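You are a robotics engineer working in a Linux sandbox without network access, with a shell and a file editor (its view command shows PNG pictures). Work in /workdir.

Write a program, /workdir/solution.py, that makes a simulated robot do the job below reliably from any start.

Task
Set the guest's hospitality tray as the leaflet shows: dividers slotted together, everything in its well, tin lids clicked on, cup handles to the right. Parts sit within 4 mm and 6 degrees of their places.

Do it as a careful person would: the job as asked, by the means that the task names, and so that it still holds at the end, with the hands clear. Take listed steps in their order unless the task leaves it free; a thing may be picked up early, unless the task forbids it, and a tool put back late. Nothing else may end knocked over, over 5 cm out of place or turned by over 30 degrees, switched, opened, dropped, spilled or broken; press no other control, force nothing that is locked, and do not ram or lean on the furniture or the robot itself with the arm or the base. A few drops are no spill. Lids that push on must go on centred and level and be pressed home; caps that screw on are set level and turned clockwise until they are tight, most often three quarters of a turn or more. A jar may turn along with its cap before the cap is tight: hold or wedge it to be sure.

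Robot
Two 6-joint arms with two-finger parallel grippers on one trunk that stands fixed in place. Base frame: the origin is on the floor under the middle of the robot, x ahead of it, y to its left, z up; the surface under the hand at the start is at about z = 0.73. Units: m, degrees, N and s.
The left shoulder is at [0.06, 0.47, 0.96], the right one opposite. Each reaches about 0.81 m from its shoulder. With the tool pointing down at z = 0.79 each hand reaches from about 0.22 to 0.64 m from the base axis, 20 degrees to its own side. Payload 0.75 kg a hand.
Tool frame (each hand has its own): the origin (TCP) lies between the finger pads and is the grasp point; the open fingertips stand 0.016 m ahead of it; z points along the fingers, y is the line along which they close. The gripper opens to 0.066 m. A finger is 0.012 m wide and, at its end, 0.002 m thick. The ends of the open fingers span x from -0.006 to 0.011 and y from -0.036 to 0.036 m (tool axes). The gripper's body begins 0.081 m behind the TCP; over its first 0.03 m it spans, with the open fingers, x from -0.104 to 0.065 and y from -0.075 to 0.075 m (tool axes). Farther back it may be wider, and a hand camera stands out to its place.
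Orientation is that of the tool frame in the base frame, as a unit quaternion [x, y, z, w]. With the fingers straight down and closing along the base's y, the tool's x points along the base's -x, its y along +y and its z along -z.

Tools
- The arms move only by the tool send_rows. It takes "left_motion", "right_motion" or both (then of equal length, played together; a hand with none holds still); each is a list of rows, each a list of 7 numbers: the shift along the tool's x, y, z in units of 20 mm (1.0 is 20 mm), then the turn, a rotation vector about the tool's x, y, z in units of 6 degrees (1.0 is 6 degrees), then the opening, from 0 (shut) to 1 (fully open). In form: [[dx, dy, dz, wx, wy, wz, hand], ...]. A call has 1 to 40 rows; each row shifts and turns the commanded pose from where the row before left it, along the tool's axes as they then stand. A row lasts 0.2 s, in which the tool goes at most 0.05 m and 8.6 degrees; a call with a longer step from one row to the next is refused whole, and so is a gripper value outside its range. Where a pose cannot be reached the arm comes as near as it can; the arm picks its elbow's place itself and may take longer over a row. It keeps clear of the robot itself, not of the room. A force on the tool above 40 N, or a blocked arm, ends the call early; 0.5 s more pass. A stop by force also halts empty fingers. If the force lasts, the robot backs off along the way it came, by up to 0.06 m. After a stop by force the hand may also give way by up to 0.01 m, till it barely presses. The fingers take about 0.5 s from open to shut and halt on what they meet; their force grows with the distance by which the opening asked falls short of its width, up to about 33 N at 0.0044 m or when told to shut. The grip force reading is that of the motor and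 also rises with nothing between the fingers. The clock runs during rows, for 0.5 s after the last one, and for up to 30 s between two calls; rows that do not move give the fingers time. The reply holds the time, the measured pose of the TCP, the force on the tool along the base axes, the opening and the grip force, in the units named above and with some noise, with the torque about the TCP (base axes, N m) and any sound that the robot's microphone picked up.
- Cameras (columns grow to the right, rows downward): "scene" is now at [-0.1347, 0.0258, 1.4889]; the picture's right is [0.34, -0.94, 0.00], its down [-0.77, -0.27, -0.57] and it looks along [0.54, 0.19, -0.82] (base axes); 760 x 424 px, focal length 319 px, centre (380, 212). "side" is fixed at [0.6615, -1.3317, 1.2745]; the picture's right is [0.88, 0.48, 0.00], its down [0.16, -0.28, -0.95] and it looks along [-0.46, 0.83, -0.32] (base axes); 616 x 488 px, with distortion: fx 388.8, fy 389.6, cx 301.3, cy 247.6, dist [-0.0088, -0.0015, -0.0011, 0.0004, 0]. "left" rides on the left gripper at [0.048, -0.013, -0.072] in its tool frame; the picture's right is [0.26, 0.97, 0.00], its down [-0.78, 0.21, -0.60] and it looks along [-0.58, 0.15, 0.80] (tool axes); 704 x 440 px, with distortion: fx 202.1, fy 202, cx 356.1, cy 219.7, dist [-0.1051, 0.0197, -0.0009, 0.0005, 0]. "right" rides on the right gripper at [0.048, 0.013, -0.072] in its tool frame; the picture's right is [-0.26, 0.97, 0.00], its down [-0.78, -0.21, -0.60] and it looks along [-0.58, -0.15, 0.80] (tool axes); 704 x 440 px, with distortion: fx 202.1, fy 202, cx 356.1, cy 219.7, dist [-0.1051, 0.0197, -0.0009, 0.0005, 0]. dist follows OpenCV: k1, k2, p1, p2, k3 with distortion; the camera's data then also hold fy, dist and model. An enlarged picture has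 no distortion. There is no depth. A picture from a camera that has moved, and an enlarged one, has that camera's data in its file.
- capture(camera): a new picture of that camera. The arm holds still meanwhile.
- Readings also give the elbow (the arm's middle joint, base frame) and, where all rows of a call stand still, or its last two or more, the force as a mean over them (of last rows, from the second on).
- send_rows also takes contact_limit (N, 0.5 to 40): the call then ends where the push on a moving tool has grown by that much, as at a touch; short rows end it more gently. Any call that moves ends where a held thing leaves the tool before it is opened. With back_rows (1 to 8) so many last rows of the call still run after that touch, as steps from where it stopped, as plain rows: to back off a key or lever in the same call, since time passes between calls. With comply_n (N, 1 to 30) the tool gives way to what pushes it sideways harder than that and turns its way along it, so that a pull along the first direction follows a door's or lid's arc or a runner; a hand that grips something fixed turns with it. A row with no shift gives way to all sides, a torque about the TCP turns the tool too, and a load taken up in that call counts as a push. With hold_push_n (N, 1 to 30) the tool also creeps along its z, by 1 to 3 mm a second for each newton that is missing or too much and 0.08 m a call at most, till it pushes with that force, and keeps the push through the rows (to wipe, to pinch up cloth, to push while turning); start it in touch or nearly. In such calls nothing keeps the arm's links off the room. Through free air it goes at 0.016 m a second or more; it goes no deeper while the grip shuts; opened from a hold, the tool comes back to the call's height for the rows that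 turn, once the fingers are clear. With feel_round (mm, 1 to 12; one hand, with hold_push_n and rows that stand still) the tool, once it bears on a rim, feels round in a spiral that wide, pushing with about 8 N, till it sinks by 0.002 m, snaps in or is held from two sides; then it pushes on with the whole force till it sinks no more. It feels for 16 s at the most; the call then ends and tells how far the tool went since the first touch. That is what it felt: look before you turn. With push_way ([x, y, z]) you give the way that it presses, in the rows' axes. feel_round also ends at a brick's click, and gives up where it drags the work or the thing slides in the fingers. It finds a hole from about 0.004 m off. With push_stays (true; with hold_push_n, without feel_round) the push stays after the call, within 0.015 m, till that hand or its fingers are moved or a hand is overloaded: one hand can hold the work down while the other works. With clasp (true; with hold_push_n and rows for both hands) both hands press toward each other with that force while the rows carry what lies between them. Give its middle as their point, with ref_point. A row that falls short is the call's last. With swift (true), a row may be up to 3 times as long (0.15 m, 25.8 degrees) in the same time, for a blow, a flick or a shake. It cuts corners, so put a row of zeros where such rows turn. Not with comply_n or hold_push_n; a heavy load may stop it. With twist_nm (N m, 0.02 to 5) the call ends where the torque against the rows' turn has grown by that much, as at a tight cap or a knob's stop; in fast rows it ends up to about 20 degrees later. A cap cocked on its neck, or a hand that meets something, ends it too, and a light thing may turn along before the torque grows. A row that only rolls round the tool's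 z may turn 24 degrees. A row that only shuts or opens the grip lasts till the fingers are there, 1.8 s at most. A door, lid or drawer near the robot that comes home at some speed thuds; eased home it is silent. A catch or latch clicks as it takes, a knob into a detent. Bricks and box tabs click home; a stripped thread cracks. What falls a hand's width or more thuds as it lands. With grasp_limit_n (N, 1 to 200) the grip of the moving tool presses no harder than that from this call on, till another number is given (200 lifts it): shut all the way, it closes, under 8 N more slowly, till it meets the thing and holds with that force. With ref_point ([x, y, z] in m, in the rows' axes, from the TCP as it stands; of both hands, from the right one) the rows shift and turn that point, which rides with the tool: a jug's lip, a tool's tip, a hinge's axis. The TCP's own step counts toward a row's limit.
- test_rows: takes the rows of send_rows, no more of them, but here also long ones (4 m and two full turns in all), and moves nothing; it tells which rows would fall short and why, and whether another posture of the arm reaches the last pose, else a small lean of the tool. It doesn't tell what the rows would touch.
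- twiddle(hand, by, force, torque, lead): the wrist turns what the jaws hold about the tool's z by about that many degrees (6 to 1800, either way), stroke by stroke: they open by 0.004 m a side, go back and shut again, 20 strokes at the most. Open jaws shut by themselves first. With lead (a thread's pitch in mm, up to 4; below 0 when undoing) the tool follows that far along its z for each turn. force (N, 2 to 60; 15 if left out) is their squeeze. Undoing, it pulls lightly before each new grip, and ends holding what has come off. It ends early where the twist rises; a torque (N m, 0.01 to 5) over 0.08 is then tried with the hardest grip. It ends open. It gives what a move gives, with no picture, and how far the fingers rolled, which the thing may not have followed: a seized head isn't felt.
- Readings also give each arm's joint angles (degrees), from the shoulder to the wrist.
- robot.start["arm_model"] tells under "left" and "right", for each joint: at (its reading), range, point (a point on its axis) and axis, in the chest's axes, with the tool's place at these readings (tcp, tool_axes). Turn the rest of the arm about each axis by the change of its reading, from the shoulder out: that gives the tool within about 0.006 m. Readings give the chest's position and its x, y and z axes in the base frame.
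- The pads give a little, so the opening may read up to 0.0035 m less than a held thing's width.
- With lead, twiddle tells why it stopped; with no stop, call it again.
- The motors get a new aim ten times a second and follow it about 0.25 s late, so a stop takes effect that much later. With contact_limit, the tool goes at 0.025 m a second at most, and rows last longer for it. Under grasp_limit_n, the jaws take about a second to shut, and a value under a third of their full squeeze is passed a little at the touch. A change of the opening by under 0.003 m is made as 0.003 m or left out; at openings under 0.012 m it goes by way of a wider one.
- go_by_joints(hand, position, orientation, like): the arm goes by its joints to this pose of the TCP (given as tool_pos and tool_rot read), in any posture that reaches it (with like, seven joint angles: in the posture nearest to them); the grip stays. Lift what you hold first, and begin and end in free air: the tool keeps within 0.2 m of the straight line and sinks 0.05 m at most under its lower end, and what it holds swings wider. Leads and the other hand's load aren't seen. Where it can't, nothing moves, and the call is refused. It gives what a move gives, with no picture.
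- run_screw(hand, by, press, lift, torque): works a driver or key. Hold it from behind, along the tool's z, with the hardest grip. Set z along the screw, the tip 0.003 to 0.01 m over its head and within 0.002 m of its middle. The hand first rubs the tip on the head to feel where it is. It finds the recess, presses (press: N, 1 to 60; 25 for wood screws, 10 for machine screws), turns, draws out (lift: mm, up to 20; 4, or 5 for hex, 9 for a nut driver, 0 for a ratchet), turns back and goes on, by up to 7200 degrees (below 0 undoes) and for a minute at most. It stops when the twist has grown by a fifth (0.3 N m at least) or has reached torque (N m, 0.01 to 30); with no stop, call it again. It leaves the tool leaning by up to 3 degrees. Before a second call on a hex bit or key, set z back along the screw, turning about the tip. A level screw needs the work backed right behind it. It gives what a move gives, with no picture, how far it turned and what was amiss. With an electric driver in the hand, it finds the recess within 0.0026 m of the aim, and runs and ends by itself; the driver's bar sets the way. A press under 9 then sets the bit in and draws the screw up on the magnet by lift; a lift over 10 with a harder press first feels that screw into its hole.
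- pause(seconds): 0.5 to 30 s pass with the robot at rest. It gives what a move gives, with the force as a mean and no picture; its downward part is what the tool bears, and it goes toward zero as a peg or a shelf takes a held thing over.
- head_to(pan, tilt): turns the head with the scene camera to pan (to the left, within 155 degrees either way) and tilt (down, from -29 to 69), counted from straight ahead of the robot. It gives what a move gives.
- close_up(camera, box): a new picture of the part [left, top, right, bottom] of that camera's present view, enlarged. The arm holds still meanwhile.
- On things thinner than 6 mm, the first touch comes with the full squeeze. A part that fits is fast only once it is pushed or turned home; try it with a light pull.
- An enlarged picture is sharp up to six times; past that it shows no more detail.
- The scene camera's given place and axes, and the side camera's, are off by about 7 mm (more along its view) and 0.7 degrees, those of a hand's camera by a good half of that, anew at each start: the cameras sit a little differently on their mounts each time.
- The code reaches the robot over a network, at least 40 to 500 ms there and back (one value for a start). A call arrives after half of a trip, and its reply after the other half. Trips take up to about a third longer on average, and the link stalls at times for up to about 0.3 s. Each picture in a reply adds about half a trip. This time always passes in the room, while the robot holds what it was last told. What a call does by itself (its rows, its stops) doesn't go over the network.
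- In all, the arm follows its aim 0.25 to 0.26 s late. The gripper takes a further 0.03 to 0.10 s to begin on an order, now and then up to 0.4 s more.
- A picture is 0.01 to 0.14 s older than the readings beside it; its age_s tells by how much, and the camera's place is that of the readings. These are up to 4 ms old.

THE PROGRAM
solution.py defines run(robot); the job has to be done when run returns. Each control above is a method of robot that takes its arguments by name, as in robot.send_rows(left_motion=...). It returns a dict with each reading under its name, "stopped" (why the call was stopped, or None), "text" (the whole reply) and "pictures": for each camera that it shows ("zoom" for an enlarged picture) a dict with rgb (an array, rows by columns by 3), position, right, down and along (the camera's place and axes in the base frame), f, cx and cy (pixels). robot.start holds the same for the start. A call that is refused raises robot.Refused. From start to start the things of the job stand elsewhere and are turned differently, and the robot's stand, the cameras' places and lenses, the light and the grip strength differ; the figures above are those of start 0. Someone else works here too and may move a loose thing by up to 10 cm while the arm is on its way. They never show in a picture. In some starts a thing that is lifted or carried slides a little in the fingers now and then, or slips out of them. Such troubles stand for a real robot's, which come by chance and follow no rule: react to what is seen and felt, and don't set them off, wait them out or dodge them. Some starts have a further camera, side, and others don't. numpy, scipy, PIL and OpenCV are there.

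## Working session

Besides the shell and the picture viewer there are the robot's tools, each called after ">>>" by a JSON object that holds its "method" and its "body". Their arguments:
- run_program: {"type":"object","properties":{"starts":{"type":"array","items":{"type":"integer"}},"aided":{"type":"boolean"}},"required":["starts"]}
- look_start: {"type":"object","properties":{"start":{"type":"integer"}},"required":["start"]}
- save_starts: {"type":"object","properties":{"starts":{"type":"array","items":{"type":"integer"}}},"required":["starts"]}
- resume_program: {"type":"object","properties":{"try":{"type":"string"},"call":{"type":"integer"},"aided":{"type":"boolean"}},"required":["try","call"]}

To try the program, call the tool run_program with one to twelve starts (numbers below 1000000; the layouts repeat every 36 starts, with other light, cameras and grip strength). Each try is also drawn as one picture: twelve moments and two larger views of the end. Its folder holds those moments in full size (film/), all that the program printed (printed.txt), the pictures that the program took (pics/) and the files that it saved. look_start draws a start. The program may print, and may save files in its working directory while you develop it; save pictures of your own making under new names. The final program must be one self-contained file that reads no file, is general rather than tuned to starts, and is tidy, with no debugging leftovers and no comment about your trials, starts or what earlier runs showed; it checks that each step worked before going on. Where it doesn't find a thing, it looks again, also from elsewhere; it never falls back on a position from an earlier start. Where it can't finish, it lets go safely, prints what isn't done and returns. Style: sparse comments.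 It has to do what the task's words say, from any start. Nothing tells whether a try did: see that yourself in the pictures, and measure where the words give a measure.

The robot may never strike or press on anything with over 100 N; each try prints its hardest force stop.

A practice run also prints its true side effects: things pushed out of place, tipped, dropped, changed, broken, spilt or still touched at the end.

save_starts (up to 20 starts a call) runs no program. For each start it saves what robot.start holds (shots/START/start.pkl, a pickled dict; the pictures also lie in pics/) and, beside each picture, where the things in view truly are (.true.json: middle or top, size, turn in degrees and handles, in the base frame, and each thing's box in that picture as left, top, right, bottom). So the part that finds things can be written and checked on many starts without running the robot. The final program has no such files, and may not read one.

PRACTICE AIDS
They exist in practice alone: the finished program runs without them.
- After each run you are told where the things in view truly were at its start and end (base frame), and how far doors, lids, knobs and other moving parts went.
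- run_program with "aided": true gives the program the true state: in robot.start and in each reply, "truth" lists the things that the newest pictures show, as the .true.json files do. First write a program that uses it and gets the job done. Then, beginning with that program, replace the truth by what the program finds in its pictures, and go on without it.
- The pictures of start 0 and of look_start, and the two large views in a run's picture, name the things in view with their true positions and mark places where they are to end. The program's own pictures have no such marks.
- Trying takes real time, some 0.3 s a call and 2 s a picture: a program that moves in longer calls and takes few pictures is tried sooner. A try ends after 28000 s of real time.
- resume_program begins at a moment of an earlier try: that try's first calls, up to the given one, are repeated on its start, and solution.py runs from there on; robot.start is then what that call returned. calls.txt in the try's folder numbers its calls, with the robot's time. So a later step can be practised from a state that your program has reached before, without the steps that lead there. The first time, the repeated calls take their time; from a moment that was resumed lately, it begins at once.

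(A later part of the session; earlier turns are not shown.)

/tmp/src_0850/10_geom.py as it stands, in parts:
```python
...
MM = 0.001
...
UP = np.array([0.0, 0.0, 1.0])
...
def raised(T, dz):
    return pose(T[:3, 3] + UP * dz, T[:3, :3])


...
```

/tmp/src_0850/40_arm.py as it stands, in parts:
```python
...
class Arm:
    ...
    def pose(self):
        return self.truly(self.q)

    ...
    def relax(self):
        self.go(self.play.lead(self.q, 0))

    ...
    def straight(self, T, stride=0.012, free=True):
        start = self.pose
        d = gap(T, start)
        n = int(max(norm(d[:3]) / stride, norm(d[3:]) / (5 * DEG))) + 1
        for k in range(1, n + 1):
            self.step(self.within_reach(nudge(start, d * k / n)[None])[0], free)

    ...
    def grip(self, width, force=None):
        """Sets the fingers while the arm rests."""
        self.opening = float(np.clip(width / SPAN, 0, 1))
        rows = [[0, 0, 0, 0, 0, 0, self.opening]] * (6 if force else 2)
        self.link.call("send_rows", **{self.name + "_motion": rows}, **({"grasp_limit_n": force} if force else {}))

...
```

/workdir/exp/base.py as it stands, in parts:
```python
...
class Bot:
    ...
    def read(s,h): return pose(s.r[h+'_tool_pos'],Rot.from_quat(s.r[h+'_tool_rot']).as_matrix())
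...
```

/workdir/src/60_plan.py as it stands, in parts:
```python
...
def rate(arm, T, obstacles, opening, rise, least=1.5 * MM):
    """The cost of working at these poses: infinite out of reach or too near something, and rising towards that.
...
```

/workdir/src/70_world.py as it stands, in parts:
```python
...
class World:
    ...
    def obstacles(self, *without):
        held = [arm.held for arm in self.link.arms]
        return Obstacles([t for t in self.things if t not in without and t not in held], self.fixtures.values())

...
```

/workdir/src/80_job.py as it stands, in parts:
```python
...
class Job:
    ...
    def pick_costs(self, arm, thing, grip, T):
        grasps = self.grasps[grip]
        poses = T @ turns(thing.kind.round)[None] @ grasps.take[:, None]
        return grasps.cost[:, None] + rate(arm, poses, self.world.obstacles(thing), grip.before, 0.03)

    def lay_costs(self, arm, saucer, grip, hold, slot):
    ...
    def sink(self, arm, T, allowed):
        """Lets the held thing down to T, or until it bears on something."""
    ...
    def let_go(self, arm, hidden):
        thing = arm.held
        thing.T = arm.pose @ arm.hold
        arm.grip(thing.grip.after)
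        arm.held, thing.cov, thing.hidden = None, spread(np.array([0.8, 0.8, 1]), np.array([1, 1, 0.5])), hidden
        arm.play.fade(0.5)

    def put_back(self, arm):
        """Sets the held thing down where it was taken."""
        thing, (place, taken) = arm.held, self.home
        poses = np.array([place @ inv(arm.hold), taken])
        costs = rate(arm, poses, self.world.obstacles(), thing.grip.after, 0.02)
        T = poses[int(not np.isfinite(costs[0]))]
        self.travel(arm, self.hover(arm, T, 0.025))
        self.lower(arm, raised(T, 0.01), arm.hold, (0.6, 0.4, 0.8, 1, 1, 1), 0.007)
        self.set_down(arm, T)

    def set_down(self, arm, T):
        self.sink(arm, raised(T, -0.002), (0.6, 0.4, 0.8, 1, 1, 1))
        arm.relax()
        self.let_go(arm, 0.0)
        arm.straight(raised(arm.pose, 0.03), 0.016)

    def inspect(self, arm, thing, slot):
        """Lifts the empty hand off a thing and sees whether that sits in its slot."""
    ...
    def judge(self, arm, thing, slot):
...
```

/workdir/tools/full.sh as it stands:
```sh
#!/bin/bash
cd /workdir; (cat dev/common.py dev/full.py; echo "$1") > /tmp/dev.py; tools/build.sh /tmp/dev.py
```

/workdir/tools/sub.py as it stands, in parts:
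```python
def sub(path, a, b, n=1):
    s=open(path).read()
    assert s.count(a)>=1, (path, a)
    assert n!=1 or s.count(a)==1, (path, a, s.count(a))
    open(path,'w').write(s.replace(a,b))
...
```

```bash
cd /workdir; cat > /tmp/e.py <<'E'
exec(open('tools/sub.py').read())
sub(J,'''        return grasps.cost[:, None] + rate(arm, poses, self.world.obstacles(thing), grip.before, 0.03)
''','''        least = 1.5 - thing.rolls * np.clip(self.tries - 2, 0, 4)
        return grasps.cost[:, None] + rate(arm, poses, self.world.obstacles(thing), grip.before, 0.03, least * MM)
''')
sub(J,'''    def put_back(self, arm):
''','''    def withdraw(self, arm, thing):
        """Takes the open fingers off a thing: upward, or backward if it stands tall between them."""
        way = -0.055 * arm.pose[:3, 2] if thing.top > arm.pose[2, 3] + 0.05 else 0.03 * UP
        arm.straight(pose(way) @ arm.pose, 0.016)

    def put_back(self, arm):
''')
sub(J,'''    def set_down(self, arm, T):
        self.sink(arm, raised(T, -0.002), (0.6, 0.4, 0.8, 1, 1, 1))
        arm.relax()
        self.let_go(arm, 0.0)
        arm.straight(raised(arm.pose, 0.03), 0.016)
''','''    def set_down(self, arm, T):
        thing = arm.held
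        self.sink(arm, raised(T, -0.002), (0.6, 0.4, 0.8, 1, 1, 1))
        arm.relax()
        self.let_go(arm, 0.0)
        self.withdraw(arm, thing)
''')
sub(J,'''        arm.straight(raised(arm.pose, 0.03), 0.016)
        self.judge(arm, thing, slot)
''','''        self.withdraw(arm, thing)
        self.judge(arm, thing, slot)
''')
E
python /tmp/e.py; cat src/40_arm.py; cat dev/drop.py dev/only.py dev/limit.py
```

```text
class Trouble(Exception):
    """A step did not work; the state of the job has to be looked at again."""


class Stuck(Trouble):
    """A thing cannot be brought to its place in the way that was chosen."""


def turn_z(a):
    c, s, o = np.cos(a), np.sin(a), np.zeros_like(a)
    return np.moveaxis(np.array([[c, -s, o], [s, c, o], [o, o, o + 1]]), (0, 1), (-2, -1))


def turn_y(a):
    c, s, o = np.cos(a), np.sin(a), np.zeros_like(a)
    return np.moveaxis(np.array([[c, o, s], [o, o + 1, o], [-s, o, c]]), (0, 1), (-2, -1))


def hand_down(yaw, lean=0.0):
    """The tool pointing down, leaning by so much towards the side away from its camera, which is the side of yaw."""
    return rot((0, 0, yaw)) @ rot((0, np.pi - lean, 0))


class Chain:
    """Kinematics in plain angles: waist, shoulder from upright, elbow from straight, and the wrist's roll, pitch, roll."""

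    USED = [0, 1, 3, 4, 5, 6]

    def __init__(self, model, chest):
        at, limits = (np.radians(model[k])[self.USED] for k in ("at", "range"))
        points, axes = np.array(model["point"])[self.USED] + chest, unit(np.array(model["axis"])[self.USED])
        T = pose(np.add(model["tcp"], chest), square(np.array(model["tool_axes"]).T))

        def off_axis(p, i):
            return norm(np.cross(p - points[i], axes[i]))

        self.base = np.r_[points[0, :2], points[1, 2]]
        self.upper, self.hand = off_axis(self.base, 2), off_axis(T[:3, 3], 4)
        self.fore = off_axis(T[:3, 3] - self.hand * T[:3, 2], 2)
        self.reach, self.roll = self.upper + self.fore, 0.0
        q = self.solve(T)
        self.sign = np.sign((self.forward(q)[1][3:].T * axes).sum(1))
        self.zero = at - self.sign * q
        self.low, self.high = np.sort((limits - self.zero[:, None]) * self.sign[:, None]).T
        self.roll = (self.low[5] + self.high[5]) / 2

    def forward(self, q):
        """The tool's pose and its Jacobian."""
        R, p, origins, axes = np.eye(3), self.base, [], []
        for a, k, length in zip(q, (2, 1, 1, 2, 1, 2), (0, self.upper, self.fore, 0, self.hand, 0)):
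            origins.append(p)
            axes.append(R[:, k])
            R = R @ rot(np.eye(3)[k] * a)
            p = p + R[:, 2] * length
        return pose(p, R), np.vstack([np.cross(axes, p - np.array(origins)).T, np.array(axes).T])

    def links(self, q):
        """The elbow's and the wrist's places and the tool's pose, for one set of angles or many."""
        R = turn_z(q[..., 0]) @ turn_y(q[..., 1])
        elbow = self.base + R[..., 2] * self.upper
        R = R @ turn_y(q[..., 2])
        wrist = elbow + R[..., 2] * self.fore
        T = np.zeros(q.shape[:-1] + (4, 4))
        T[..., :3, :3] = R @ turn_z(q[..., 3]) @ turn_y(q[..., 4]) @ turn_z(q[..., 5])
        T[..., :3, 3], T[..., 3, 3] = wrist + T[..., :3, 2] * self.hand, 1
        return elbow, wrist, T

    def solve(self, T):
        """Joint angles for one pose or many; the elbow comes out straight where the pose is too far."""
        w = T[..., :3, 3] - self.hand * T[..., :3, 2] - self.base
        far = np.linalg.norm(w, axis=-1)
        waist = np.arctan2(w[..., 1], w[..., 0])
        elbow = np.arccos(np.clip((far ** 2 - self.upper ** 2 - self.fore ** 2) / (2 * self.upper * self.fore), -1, 1))
        shoulder = np.arccos(w[..., 2] / far) - np.arctan2(self.fore * np.sin(elbow), self.upper + self.fore * np.cos(elbow))
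        R = np.swapaxes(turn_z(waist) @ turn_y(shoulder + elbow), -1, -2) @ T[..., :3, :3]
        roll = self.roll + wrap(np.arctan2(R[..., 2, 1], -R[..., 2, 0]) - self.roll)
        return np.stack([waist, shoulder, elbow, np.arctan2(R[..., 1, 2], R[..., 0, 2]), np.arccos(np.clip(R[..., 2, 2], -1, 1)), roll], -1)

    def room(self, q):
        """How far, in radians, the angles keep from their limits, a straight or folded elbow and a straight wrist."""
        to_limits = np.minimum(q - self.low, self.high - q).min(-1) - 1.5 * DEG
        return np.minimum.reduce([to_limits, q[..., 2] - 14 * DEG, 136 * DEG - q[..., 2], q[..., 4] - 14 * DEG, 100 * DEG - np.abs(q[..., 3])])

    def levers(self, q):
        """Gravity's lever about each joint."""
        fore = self.fore * np.sin(q[..., 1] + q[..., 2])
        hand = self.hand / 2 * np.sin(q[..., 1] + q[..., 2] + q[..., 4])
        return np.stack([0 * fore, self.upper * np.sin(q[..., 1]) + fore + hand, fore + hand, 0 * fore, hand, 0 * fore], -1)


class Play:
    """How far a joint's aim has to lead it before friction lets it turn; it is learnt as the arm moves.

    Each joint has a dead band with a middle and a half width. Both have a fixed part, a part that grows with
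    gravity's lever, and a part that holds only nearby."""

    GUESS = np.array([[0, 0, 0.19, 0], [-1.4, -3, 1.2, 1.6], [-0.37, -1, 0.5, 0.8], [0, 0, 0.17, 0], [-0.05, 0, 0.28, 0], [0, 0, 0.22, 0]]) * DEG
    DOUBT = np.array([[0.05, 0, 0.1, 0], [0.4, 1.5, 0.4, 1], [0.3, 1.5, 0.2, 1], [0.05, 0, 0.1, 0], [0.1, 1, 0.1, 0.5], [0.05, 0, 0.1, 0]]) * DEG
    NEARBY = np.array([[0.02, 0.02], [0.1, 0.08], [0.08, 0.07], [0.03, 0.03], [0.04, 0.04], [0.02, 0.02]]) * DEG
    NOISE = np.array([0.05, 0.1, 0.18, 0.1, 0.17, 0.15]) * DEG

    def __init__(self, chain):
        self.chain, self.x = chain, np.c_[self.GUESS, np.zeros((6, 2))]
        self.P = np.array([np.diag(row ** 2) for row in np.c_[self.DOUBT, self.NEARBY]])

    def terms(self, q, way):
        lever, way = self.chain.levers(q) - (0, 0.5, 0.3, 0, 0, 0), way * np.ones(6)
        return np.stack([np.ones(6), lever, way, way * lever, np.ones(6), way], -1)

    def lead(self, q, way):
        return q + (self.terms(q, way) * self.x).sum(1)

    def fade(self, keep):
        self.x[:, 4:] *= keep
        self.P[:, 4:] *= keep
        self.P[:, :, 4:] *= keep
        self.P[:, [4, 5], [4, 5]] += (1 - keep ** 2) * self.NEARBY ** 2

    def learn(self, start, q, aim, way):
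        """Takes in where the joints came to rest after they were sent these ways."""
        miss = aim - self.lead(q, way)
        stuck = (q - start) * way < 0.02 * DEG
        for j in np.flatnonzero((way != 0) & ~(stuck & (miss * way < 0))):
            H = self.terms(q, way)[j]
            S = H @ self.P[j] @ H + self.NOISE[j] ** 2
            K = self.P[j] @ H / S
            self.x[j] += K * np.clip(miss[j], -3 * np.sqrt(S), 3 * np.sqrt(S))
            self.P[j] -= np.outer(K, K) * S


class Arm:
    """One arm. It learns from its camera where its hand truly is, and makes up for the friction of its joints."""

    # Unknowns: joint offsets, sag, the world's shift, the hand's shift on the wrist, and an error that holds only nearby.
    OFFSET, SAG, WORLD, WRIST, NEARBY = (slice(6 * i, 6 * i + 6) for i in range(5))
    NEARBY_COV = spread(0.35, 0.1)
    STIFFNESS = np.array([90.0, 200.0, 200.0, 25.0, 70.0, 8.0])
    SCATTER = np.array([0.07, 0.1, 0.15, 0.1, 0.09, 0.09]) * DEG

    def __init__(self, link, name):
        self.link, self.name = link, name
        start = link.robot.start
        self.chain = Chain(start["arm_model"][name], np.array(start["chest position"]))
        self.x = np.zeros(30)
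        self.P = block_diag(np.diag((np.array([1.2, 0.7, 0.7, 2.8, 2.0, 2.8]) * DEG) ** 2), np.eye(6) * (1.5 * DEG) ** 2,
                            spread(7, np.array([0.15, 0.15, 0.8])), spread(0.4, 0.4), self.NEARBY_COV)
        self.q = self.angles(start)
        self.play, self.aim, self.opening = Play(self.chain), None, 1.0
        self.held, self.hold, self.hold_cov = None, None, None
        self.mount, self.lens = None, None

    @property
    def width(self):
        return self.link.state[self.name + "_gripper_width"]

    @property
    def force(self):
        return np.array(self.link.state[self.name + "_wrist_force"])

    @property
    def pose(self):
        return self.truly(self.q)

    def angles(self, state):
        q = (np.radians(state[self.name + "_joint angles"])[Chain.USED] - self.chain.zero) * self.chain.sign
        read = pose(state[self.name + "_tool_pos"], Rotation.from_quat(state[self.name + "_tool_rot"]).as_matrix())
        T, J = self.chain.forward(q)
        w = np.array([20000, 20000, 20000, 1700, 1700, 1700])
        return q + np.linalg.lstsq(np.vstack([J * w[:, None], 2000 * np.eye(6)]), np.r_[gap(read, T) * w, np.zeros(6)], rcond=None)[0]

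    def moved_to(self, q):
        far = norm((q - self.q) * (0.5, 0.5, 0.4, 0.2, 0.2, 0.05))
        keep = np.exp(-far / 0.08)
        self.play.fade(np.exp(-far / 0.1))
        self.x[self.NEARBY] *= keep
        self.P[self.NEARBY] *= keep
        self.P[:, self.NEARBY] *= keep
        self.P[self.NEARBY, self.NEARBY] += (1 - keep ** 2) * self.NEARBY_COV
        self.q = q

    def frames(self):
        world = pose(MIDDLE) @ nudge(np.eye(4), self.x[self.WORLD]) @ pose(-MIDDLE)
        return world, nudge(np.eye(4), self.x[self.WRIST])

    def truly(self, q):
        world, wrist = self.frames()
        T = world @ self.chain.links(q + self.x[self.OFFSET] + self.x[self.SAG] * self.chain.levers(q))[2] @ wrist
        T[..., :3, 3] += self.x[self.NEARBY][:3]
        T[..., :3, :3] = rot(self.x[self.NEARBY][3:]) @ T[..., :3, :3]
        return T

    def joints(self, T):
        """The readings at which the hand is truly at T (one pose or many)."""
        world, wrist = self.frames()
        T = np.array(T, float)
        T[..., :3, 3] -= self.x[self.NEARBY][:3]
        T[..., :3, :3] = rot(-self.x[self.NEARBY][3:]) @ T[..., :3, :3]
        q = self.chain.solve(inv(world) @ T @ inv(wrist)) - self.x[self.OFFSET]
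        return q - self.x[self.SAG] * self.chain.levers(q - self.x[self.SAG] * self.chain.levers(q))

    def room(self, q):
        return np.minimum(self.chain.room(q), q[..., 2] + self.x[2] - 14 * DEG)

    def within_reach(self, T):
        """Joint angles for poses, each drawn towards the shoulder as far as it must be."""
        inward = unit((self.chain.base - T[:, :3, 3] + self.chain.hand * T[:, :3, 2]) * (1, 1, 0))
        tries = np.repeat(T[:, None], 60, 1)
        tries[..., :3, 3] += inward[:, None] * (np.arange(60) * 2 * MM)[:, None]
        q = self.joints(tries)
        return q[np.arange(len(T)), np.minimum(self.room(q), -1e-9).argmax(1)]

    def sensitivity(self):
        """How the hand's pose changes with the unknowns."""
        T, J = self.chain.forward(self.q + self.x[self.OFFSET])
        return np.hstack([J, J * self.chain.levers(self.q), carry(T[:3, 3] - MIDDLE), block_diag(T[:3, :3], T[:3, :3]), np.eye(6)])

    def learn(self, H, S, fit, seen):
        """Takes in that a thing, expected with covariance S, was seen shifted by `seen`."""
        K = self.P @ H.T @ np.linalg.inv(S)
        self.x = self.x + K @ seen
        self.P = self.P - K @ (S - fit.cov) @ K.T

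    @contextlib.contextmanager
    def strained(self):
        """While the arm bears on something it bends, and what its camera shows then holds only for that moment."""
        x, P = self.x.copy(), self.P.copy()
        self.P[self.NEARBY, self.NEARBY] += spread(np.array([1, 1, 2]), 0.3)
        try:
            yield
        finally:
            self.x, self.P = x, P

    def move(self, name, **arguments):
        reply = self.link.call(name, **arguments)
        if reply["stopped"]:
            self.aim = None
            raise Trouble(f"the {self.name} arm was stopped: {reply['stopped']}")

    def rows(self, aims, **options):
        """Moves the commanded pose through these joint angles, one row each where the step allows it."""
        rows, at = [], self.chain.forward(self.q if self.aim is None else self.aim)[0]
        for q in aims:
            d = gap(self.chain.forward(q)[0], at)
            n = int(max(norm(d[:3]) / 0.045, norm(d[3:]) / (8 * DEG))) + 1
            for _ in range(n):
                rows.append([*(at[:3, :3].T @ d[:3] / n / 0.02), *(at[:3, :3].T @ d[3:] / n / (6 * DEG)), self.opening])
                at = nudge(at, d / n)
        for i in range(0, len(rows), 40):
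            self.move("send_rows", **{self.name + "_motion": np.array(rows[i:i + 40]).tolist()}, **options)
        self.aim = aims[-1]

    def go(self, aim):
        """Sets the joints' aims exactly; for short ways only."""
        aim = np.clip(aim, self.chain.low + 0.05 * DEG, self.chain.high - 0.05 * DEG)
        aim[2] = max(aim[2], 4 * DEG)
        T, like = self.chain.forward(aim)[0], np.insert(np.degrees(self.chain.zero + self.chain.sign * aim), 2, 0)
        try:
            self.move("go_by_joints", hand=self.name, position=T[:3, 3].tolist(), like=like.tolist(),
                      orientation=Rotation.from_matrix(T[:3, :3]).as_quat().tolist())
            self.aim = aim
        except self.link.robot.Refused:
            self.rows([aim])

    def relax(self):
        self.go(self.play.lead(self.q, 0))

    def step(self, q, free=True):
        """A short move to joint angles. The play is taken up first, so that the joints start together."""
        way = np.sign(q - self.q) * (np.abs(q - self.q) > 0.02 * DEG)
        ready, centre = self.play.lead(self.q, way), self.play.lead(self.q, 0)
        if self.aim is None or ((ready - self.aim) * way > np.array([0.5, 0.5, 0.5, 0.7, 0.7, 0.5]) * DEG).any():
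            self.go(ready - np.minimum(np.abs(ready - centre), 0.25 * DEG) * way)
        start = self.q
        self.go(self.play.lead(q, way))
        if free and norm(gap(self.truly(q), self.pose)[:3]) > 0.01:
            self.relax()
            raise Trouble(f"the {self.name} arm has met something")
        if free:
            self.play.learn(start, self.q, self.aim, way)

    def sweep(self, path):
        """Takes the joints through a path, one row for each of its points."""
        if self.aim is None:
            self.relax()
        ways = np.tanh(np.diff(np.vstack([self.q, path]), axis=0) / (0.04 * DEG))
        if len(path) > 1:
            self.rows([self.play.lead(q, way) for q, way in zip(path[:-1], ways)])
        self.step(path[-1])

    def straight(self, T, stride=0.012, free=True):
        start = self.pose
        d = gap(T, start)
        n = int(max(norm(d[:3]) / stride, norm(d[3:]) / (5 * DEG))) + 1
        for k in range(1, n + 1):
            self.step(self.within_reach(nudge(start, d * k / n)[None])[0], free)

    def correction(self, T, point, allowed):
        """The joints' step towards T. It uses only joints that do more good than their own scatter does harm.

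        The miss is measured at `point`, a frame in the tool, against what is allowed there (mm and degrees)."""
        now = self.pose
        at = now @ point
        W = block_diag(at[:3, :3].T, at[:3, :3].T) / (np.array(allowed) * np.repeat([MM, DEG], 3))[:, None]
        miss = W @ gap(T @ point, at)
        J = W @ carry(at[:3, 3] - now[:3, 3]) @ self.chain.forward(self.q + self.x[self.OFFSET])[1]
        harm = ((J * self.SCATTER) ** 2).sum(0)
        best, step = miss @ miss, np.zeros(6)
        for subset in range(1, 64):
            use = (subset >> np.arange(6) & 1).astype(bool)
            d = np.linalg.solve(J[:, use].T @ J[:, use] + np.eye(use.sum()) * 10, J[:, use].T @ miss)
            cost = norm(miss - J[:, use] @ d) ** 2 + 0.7 * harm[use].sum()
            if cost < best:
                best, step = cost, np.zeros(6)
                step[use] = d
        return step, norm(miss)

    def settle(self, T, point, allowed, tries=5):
        for _ in range(tries):
            step, miss = self.correction(T, point, allowed)
            if miss < 1.3 or not step.any():
                break
            self.step(self.q + step)

    def grip(self, width, force=None):
        """Sets the fingers while the arm rests."""
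        self.opening = float(np.clip(width / SPAN, 0, 1))
        rows = [[0, 0, 0, 0, 0, 0, self.opening]] * (6 if force else 2)
        self.link.call("send_rows", **{self.name + "_motion": rows}, **({"grasp_limit_n": force} if force else {}))

    def push(self, force):
        """Bears down with a force, by aiming each joint ahead as far as its spring needs."""
        twist = self.chain.forward(self.q)[1][2] * -force
        self.go(self.play.lead(self.q, np.tanh(twist / 0.3)) + twist / self.STIFFNESS)

    def picture(self):
        """A picture of the hand's camera, with the fingers marked as blind. The first ones show where the camera sits."""
        view = View(self.link.call("capture", camera=self.name)["pictures"][self.name])
        if self.mount is None:
            told = inv(self.chain.forward(self.q)[0]) @ view.told
            fit = locate(Fingers(self.width), np.eye(4), spread(np.array([3.5, 3.5, 5]), 0.35), [(view, told, None)], keep=5)
            if not fit.good(0.7):
                raise Trouble(f"the {self.name} camera does not show its fingers")
            self.mount, self.lens = inv(fit.T) @ told, view
        return self.blinded(view)

    def enlarged(self, points, margin=8):
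        """A close-up of these points."""
        uv = self.lens.pixels(apply(inv(self.pose @ self.mount), points))
        zoom = View(self.link.call("close_up", camera=self.name, box=self.lens.box(uv, margin))["pictures"]["zoom"])
        return self.blinded(zoom)

    def blinded(self, view):
        view.T = self.pose @ self.mount
        for hull in Fingers(self.width).hulls:
            view.cover(view.blind, apply(inv(self.mount), hull), view.f[0] / 50)
        return view


class Link:
    """The way to the robot; it keeps the newest readings."""

    def __init__(self, robot):
        self.robot, self.state, self.arms = robot, robot.start, []
        self.arms = [Arm(self, name) for name in ("left", "right")]

    def call(self, name, **arguments):
        reply = getattr(self.robot, name)(**arguments)
        if "left_tool_pos" in reply:
            self.state = reply
            for arm in self.arms:
                arm.moved_to(arm.angles(reply))
        return reply

    def panorama(self, points, f=1280):
        """Close-ups of the scene camera, joined into one sharp picture that shows these points."""
        whole = self.call("capture", camera="scene")["pictures"]["scene"]
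        view = View(whole)
        size, k = np.array([view.w, view.h]), f / view.f[0]
        tile = np.rint(size / k).astype(int)
        uv = view.project(points)
        count = np.ceil(np.ptp(uv, axis=0) / (tile - 2) - 0.1).clip(1, size // tile).astype(int)
        span = count * (tile - 2) + 2
        corner = np.clip((uv.min(0) + uv.max(0) - span) / 2, 0, size - span).astype(int)
        centre = (view.c + 0.5 - corner) * k
        rgb = np.zeros((int(span[1] * k), int(span[0] * k), 3), np.uint8)
        for at in np.ndindex(*count):
            low = corner + np.array(at) * (tile - 2)
            part = View(self.call("close_up", camera="scene", box=[*low.tolist(), *(low + tile).tolist()])["pictures"]["zoom"])
            M = np.c_[np.diag(f / part.f), centre - 0.5 - part.c * f / part.f]
            shown = cv2.warpAffine(np.ones((part.h, part.w), np.uint8), M, rgb.shape[1::-1], flags=cv2.INTER_NEAREST) > 0
            rgb[shown] = cv2.warpAffine(part.rgb, M, rgb.shape[1::-1], flags=cv2.INTER_CUBIC, borderMode=cv2.BORDER_REPLICATE)[shown]
        return View(dict(whole, rgb=rgb, f=f, fy=f, cx=centre[0], cy=centre[1], dist=None))
DROPRNG = []
_travel = Job.travel
def travel(job, arm, T, floor=0.0):
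    t = arm.held
    if t and not DROPRNG: DROPRNG.append(np.random.default_rng(int(abs(job.world.tray.T[0, 3]) * 1e6)))
    rng = DROPRNG[0] if DROPRNG else None
    if t and t.kind.name in WHICH and inspect.stack()[1].function in ('put', 'lay') and (t.kind.name, SLOTNOW[0]) not in DROPPED and rng.random() < PDROP:
        DROPPED.append((t.kind.name, SLOTNOW[0]))
        path = route(arm, T, job.world.obstacles(), apply(arm.hold, t.shape.skin), floor)
        k = min(len(path) - 2, int(len(path) * rng.uniform(0.35, 1.0)))
        if k > 1:
            job.parked.discard(arm)
            rows, at = [], arm.chain.forward(arm.aim)[0]
            for i, q in enumerate(path[:k + 2]):
                d = gap(arm.chain.forward(arm.play.lead(q, 0))[0], at)
                n = int(max(norm(d[:3]) / 0.045, norm(d[3:]) / (8 * DEG))) + 1
                for _ in range(n):
                    rows.append([*(at[:3, :3].T @ d[:3] / n / 0.02), *(at[:3, :3].T @ d[3:] / n / (6 * DEG)), 0 if i < k else min(1, (t.grip.width + 0.02) / SPAN)])
                    at = nudge(at, d / n)
            for i in range(0, len(rows), 40): job.link.call('send_rows', **{arm.name + '_motion': np.array(rows[i:i + 40]).tolist()})
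            arm.aim = None
            job.link.call('send_rows', **{arm.name + '_motion': [[0] * 6 + [min(1, arm.width / SPAN)]] * 2})
            arm.grip(0)
            P('DROP c%d' % CALLS[0], t.kind.name, 'row %d of %d' % (k, len(path)), (arm.pose @ arm.hold)[:3, 3] * 1000, 'w %.1f' % (arm.width / MM))
            raise Trouble('test drop')
    _travel(job, arm, T, floor)
import inspect
DROPPED = []
Job.travel = travel
SLOTNOW = [None]
_fill2 = Job.fill
def fill2(job, slot):
    SLOTNOW[0] = id(slot); _fill2(job, slot)
Job.fill = fill2
_lo = leaflet_order
def leaflet_order():
    s = _lo()
    for i, x in enumerate(s):
        if i not in ONLY: x.tries = 99
    return s
_fill = Job.fill
def fill(job, slot):
    if slot.tries > 7 or CALLS[0] > LIMIT: slot.tries = 99; P('TROUBLE c%d GAVE UP' % CALLS[0], slot.kind.name); return
    _fill(job, slot)
Job.fill = fill
```

```bash
cd /workdir; tools/full.sh "LIMIT=800
ONLY=(14,15,16,17,18,19)
PDROP=0.85
WHICH=('cup','bottle')
$(cat dev/only.py dev/limit.py dev/drop.py)"
```

```text
2781 solution.py
```

>>> {"method": "run_program", "body": {"starts": [21,6,11,13]}}

```text
start 21: the program ran to its end; ended at 1058 s after 823 calls; force stops 0; side effects: none; picture: runs/045_start21/film.png
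truly, at the start (base frame, m): hospitality tray middle [0.374, -0.029, 0.743], turned -92.0 degrees; long divider middle [0.536, 0.0, 0.751], turned -85.0 degrees; short divider middle [0.362, -0.256, 0.751], turned 8.0 degrees; strong coffee capsule middle [0.267, -0.504, 0.744], turned 54.0 degrees; strong coffee capsule middle [0.662, -0.325, 0.744], turned 7.0 degrees; mild coffee capsule middle [0.332, -0.488, 0.744], turned 80.0 degrees; mild coffee capsule middle [0.596, -0.361, 0.744], turned -37.0 degrees; milk portion middle [0.295, -0.323, 0.743], turned -13.0 degrees; milk portion middle [0.487, -0.471, 0.743], turned 36.0 degrees; green tea tin middle [0.49, -0.386, 0.76], turned -91.0 degrees; breakfast tea tin middle [0.525, -0.261, 0.76], turned -36.0 degrees; sugar bowl middle [0.61, 0.441, 0.753], turned 137.0 degrees; sugar bowl lid middle [0.471, 0.429, 0.744], turned -125.0 degrees; saucer middle [0.29, 0.266, 0.74], turned 102.0 degrees; coffee cup middle [0.433, 0.212, 0.758], turned 10.0 degrees; saucer middle [0.237, 0.41, 0.74], turned 5.0 degrees
truly, at the end (base frame, m): hospitality tray middle [0.374, -0.029, 0.743], turned -92.0 degrees; long divider middle [0.573, 0.004, 0.751], turned -90.0 degrees; short divider middle [0.362, -0.256, 0.751], turned 8.0 degrees; strong coffee capsule middle [0.267, -0.504, 0.744], turned 54.0 degrees; strong coffee capsule middle [0.662, -0.325, 0.744], turned 7.0 degrees; mild coffee capsule middle [0.332, -0.488, 0.744], turned 80.0 degrees; mild coffee capsule middle [0.596, -0.361, 0.744], turned -37.0 degrees; milk portion middle [0.295, -0.323, 0.743], turned -13.0 degrees; milk portion middle [0.487, -0.471, 0.743], turned 36.0 degrees; green tea tin middle [0.49, -0.386, 0.76], turned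 -91.0 degrees; breakfast tea tin middle [0.525, -0.261, 0.76], turned -36.0 degrees; sugar bowl middle [0.61, 0.441, 0.753], turned 137.0 degrees; sugar bowl lid middle [0.471, 0.429, 0.744], turned -125.0 degrees; saucer middle [0.332, 0.09, 0.748], turned 74.0 degrees; coffee cup middle [0.325, 0.08, 0.773], turned -120.0 degrees; saucer middle [0.328, -0.052, 0.748], turned 35.0 degrees
Not done: long divider, short divider, strong capsule, strong capsule, mild capsule, mild capsule, milk, milk, green tin, red tin, sugar bowl, green lid, red lid, sugar lid, bottle

start 6: the program ran to its end; ended at 843 s after 589 calls; force stops 0; side effects: none; picture: runs/045_start6/film.png
truly, at the start (base frame, m): hospitality tray middle [0.401, -0.045, 0.743], turned -90.0 degrees; long divider middle [0.577, -0.017, 0.751], turned -97.0 degrees; short divider middle [0.418, -0.289, 0.751], turned 1.0 degrees; strong coffee capsule middle [0.292, -0.333, 0.744], turned 71.0 degrees; strong coffee capsule middle [0.284, -0.503, 0.744], turned -136.0 degrees; mild coffee capsule middle [0.356, -0.532, 0.744], turned -22.0 degrees; mild coffee capsule middle [0.66, -0.418, 0.744], turned -102.0 degrees; milk portion middle [0.529, -0.357, 0.743], turned -92.0 degrees; milk portion middle [0.357, -0.402, 0.743], turned -100.0 degrees; green tea tin middle [0.535, -0.429, 0.76], turned -96.0 degrees; breakfast tea tin middle [0.567, -0.273, 0.76], turned 26.0 degrees; sugar bowl middle [0.556, 0.461, 0.753], turned 107.0 degrees; sugar bowl lid middle [0.597, 0.313, 0.744], turned -2.0 degrees; saucer middle [0.316, 0.246, 0.74], turned -77.0 degrees; coffee cup middle [0.448, 0.208, 0.758], turned 13.0 degrees; saucer middle [0.327, 0.405, 0.74],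 turned -35.0 degrees
truly, at the end (base frame, m): hospitality tray middle [0.401, -0.045, 0.743], turned -90.0 degrees; long divider middle [0.577, -0.017, 0.751], turned -97.0 degrees; short divider middle [0.418, -0.289, 0.751], turned 1.0 degrees; strong coffee capsule middle [0.292, -0.333, 0.744], turned 71.0 degrees; strong coffee capsule middle [0.284, -0.503, 0.744], turned -136.0 degrees; mild coffee capsule middle [0.356, -0.532, 0.744], turned -22.0 degrees; mild coffee capsule middle [0.66, -0.418, 0.744], turned -102.0 degrees; milk portion middle [0.529, -0.357, 0.743], turned -92.0 degrees; milk portion middle [0.357, -0.402, 0.743], turned -100.0 degrees; green tea tin middle [0.535, -0.429, 0.76], turned -96.0 degrees; breakfast tea tin middle [0.567, -0.273, 0.76], turned 26.0 degrees; sugar bowl middle [0.556, 0.461, 0.753], turned 107.0 degrees; sugar bowl lid middle [0.597, 0.313, 0.744], turned -2.0 degrees; saucer middle [0.356, 0.072, 0.748], turned -85.0 degrees; coffee cup middle [0.358, 0.057, 0.77], turned -51.0 degrees; saucer middle [0.355, -0.068, 0.748], turned 7.0 degrees
Not done: long divider, short divider, strong capsule, strong capsule, mild capsule, mild capsule, milk, milk, green tin, red tin, sugar bowl, green lid, red lid, sugar lid, cup

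start 11: the program ran to its end; ended at 1113 s after 840 calls; force stops 0; side effects: none; picture: runs/045_start11/film.png
truly, at the start (base frame, m): hospitality tray middle [0.386, 0.066, 0.743], turned -91.0 degrees; long divider middle [0.564, -0.006, 0.751], turned -101.0 degrees; short divider middle [0.388, -0.157, 0.751], turned 1.0 degrees; strong coffee capsule middle [0.479, -0.329, 0.744], turned -76.0 degrees; strong coffee capsule middle [0.492, -0.43, 0.744], turned 174.0 degrees; mild coffee capsule middle [0.305, -0.404, 0.744], turned 75.0 degrees; mild coffee capsule middle [0.311, -0.299, 0.744], turned 152.0 degrees; milk portion middle [0.547, -0.356, 0.743], turned 166.0 degrees; milk portion middle [0.671, -0.226, 0.743], turned 121.0 degrees; green tea tin middle [0.542, -0.293, 0.76], turned -89.0 degrees; breakfast tea tin middle [0.559, -0.218, 0.76], turned -96.0 degrees; sugar bowl middle [0.632, 0.496, 0.753], turned -125.0 degrees; sugar bowl lid middle [0.524, 0.566, 0.744], turned -142.0 degrees; saucer middle [0.359, 0.338, 0.74], turned -118.0 degrees; coffee cup middle [0.487, 0.361, 0.758], turned -108.0 degrees; saucer middle [0.366, 0.505, 0.74], turned -63.0 degrees
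truly, at the end (base frame, m): hospitality tray middle [0.386, 0.066, 0.743], turned -91.0 degrees; long divider middle [0.564, -0.006, 0.751], turned -101.0 degrees; short divider middle [0.388, -0.157, 0.751], turned 1.0 degrees; strong coffee capsule middle [0.479, -0.329, 0.744], turned -76.0 degrees; strong coffee capsule middle [0.492, -0.43, 0.744], turned 174.0 degrees; mild coffee capsule middle [0.305, -0.404, 0.744], turned 75.0 degrees; mild coffee capsule middle [0.311, -0.299, 0.744], turned 152.0 degrees; milk portion middle [0.547, -0.356, 0.743], turned 166.0 degrees; milk portion middle [0.671, -0.226, 0.743], turned 121.0 degrees; green tea tin middle [0.542, -0.293, 0.76], turned -89.0 degrees; breakfast tea tin middle [0.559, -0.218, 0.76], turned -96.0 degrees; sugar bowl middle [0.632, 0.496, 0.753], turned -125.0 degrees; sugar bowl lid middle [0.524, 0.566, 0.744], turned -142.0 degrees; saucer middle [0.347, 0.181, 0.756], turned 174.0 degrees; coffee cup middle [0.341, 0.168, 0.779], turned -106.0 degrees; saucer middle [0.34, 0.044, 0.748], turned -62.0 degrees
Not done: long divider, short divider, strong capsule, strong capsule, mild capsule, mild capsule, milk, milk, green tin, red tin, sugar bowl, green lid, red lid, sugar lid, saucer, cup, bottle

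start 13: the program ran to its end; ended at 711 s after 732 calls; force stops 0; side effects: none; picture: runs/045_start13/film.png
truly, at the start (base frame, m): hospitality tray middle [0.361, 0.018, 0.743], turned -91.0 degrees; long divider middle [0.535, 0.005, 0.751], turned -79.0 degrees; short divider middle [0.363, -0.207, 0.751], turned 0.0 degrees; strong coffee capsule middle [0.33, -0.3, 0.744], turned -81.0 degrees; strong coffee capsule middle [0.29, -0.396, 0.744], turned 69.0 degrees; mild coffee capsule middle [0.376, -0.426, 0.744], turned -150.0 degrees; mild coffee capsule middle [0.273, -0.262, 0.744], turned -146.0 degrees; milk portion middle [0.4, -0.355, 0.743], turned -119.0 degrees; milk portion middle [0.622, -0.273, 0.743], turned 15.0 degrees; green tea tin middle [0.466, -0.357, 0.76], turned -105.0 degrees; breakfast tea tin middle [0.478, -0.252, 0.76], turned -91.0 degrees; sugar bowl middle [0.532, 0.451, 0.753], turned -135.0 degrees; sugar bowl lid middle [0.411, 0.497, 0.744], turned -172.0 degrees; saucer middle [0.294, 0.288, 0.74], turned -75.0 degrees; coffee cup middle [0.431, 0.265, 0.758], turned 4.0 degrees; saucer middle [0.248, 0.476, 0.74], turned 117.0 degrees
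truly, at the end (base frame, m): hospitality tray middle [0.361, 0.018, 0.743], turned -91.0 degrees; long divider middle [0.537, 0.006, 0.751], turned -79.0 degrees; short divider middle [0.363, -0.207, 0.751], turned 0.0 degrees; strong coffee capsule middle [0.33, -0.3, 0.744], turned -81.0 degrees; strong coffee capsule middle [0.29, -0.396, 0.744], turned 69.0 degrees; mild coffee capsule middle [0.376, -0.426, 0.744], turned -150.0 degrees; mild coffee capsule middle [0.273, -0.262, 0.744], turned -146.0 degrees; milk portion middle [0.4, -0.355, 0.743], turned -119.0 degrees; milk portion middle [0.622, -0.273, 0.743], turned 15.0 degrees; green tea tin middle [0.466, -0.357, 0.76], turned -105.0 degrees; breakfast tea tin middle [0.478, -0.252, 0.76], turned -91.0 degrees; sugar bowl middle [0.532, 0.451, 0.753], turned -135.0 degrees; sugar bowl lid middle [0.411, 0.497, 0.744], turned -172.0 degrees; saucer middle [0.318, 0.134, 0.748], turned -130.0 degrees; coffee cup middle [0.318, 0.123, 0.773], turned -91.0 degrees; saucer middle [0.315, -0.006, 0.748], turned 126.0 degrees
Not done: long divider, short divider, strong capsule, strong capsule, mild capsule, mild capsule, milk, milk, green tin, red tin, sugar bowl, green lid, red lid, sugar lid
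```

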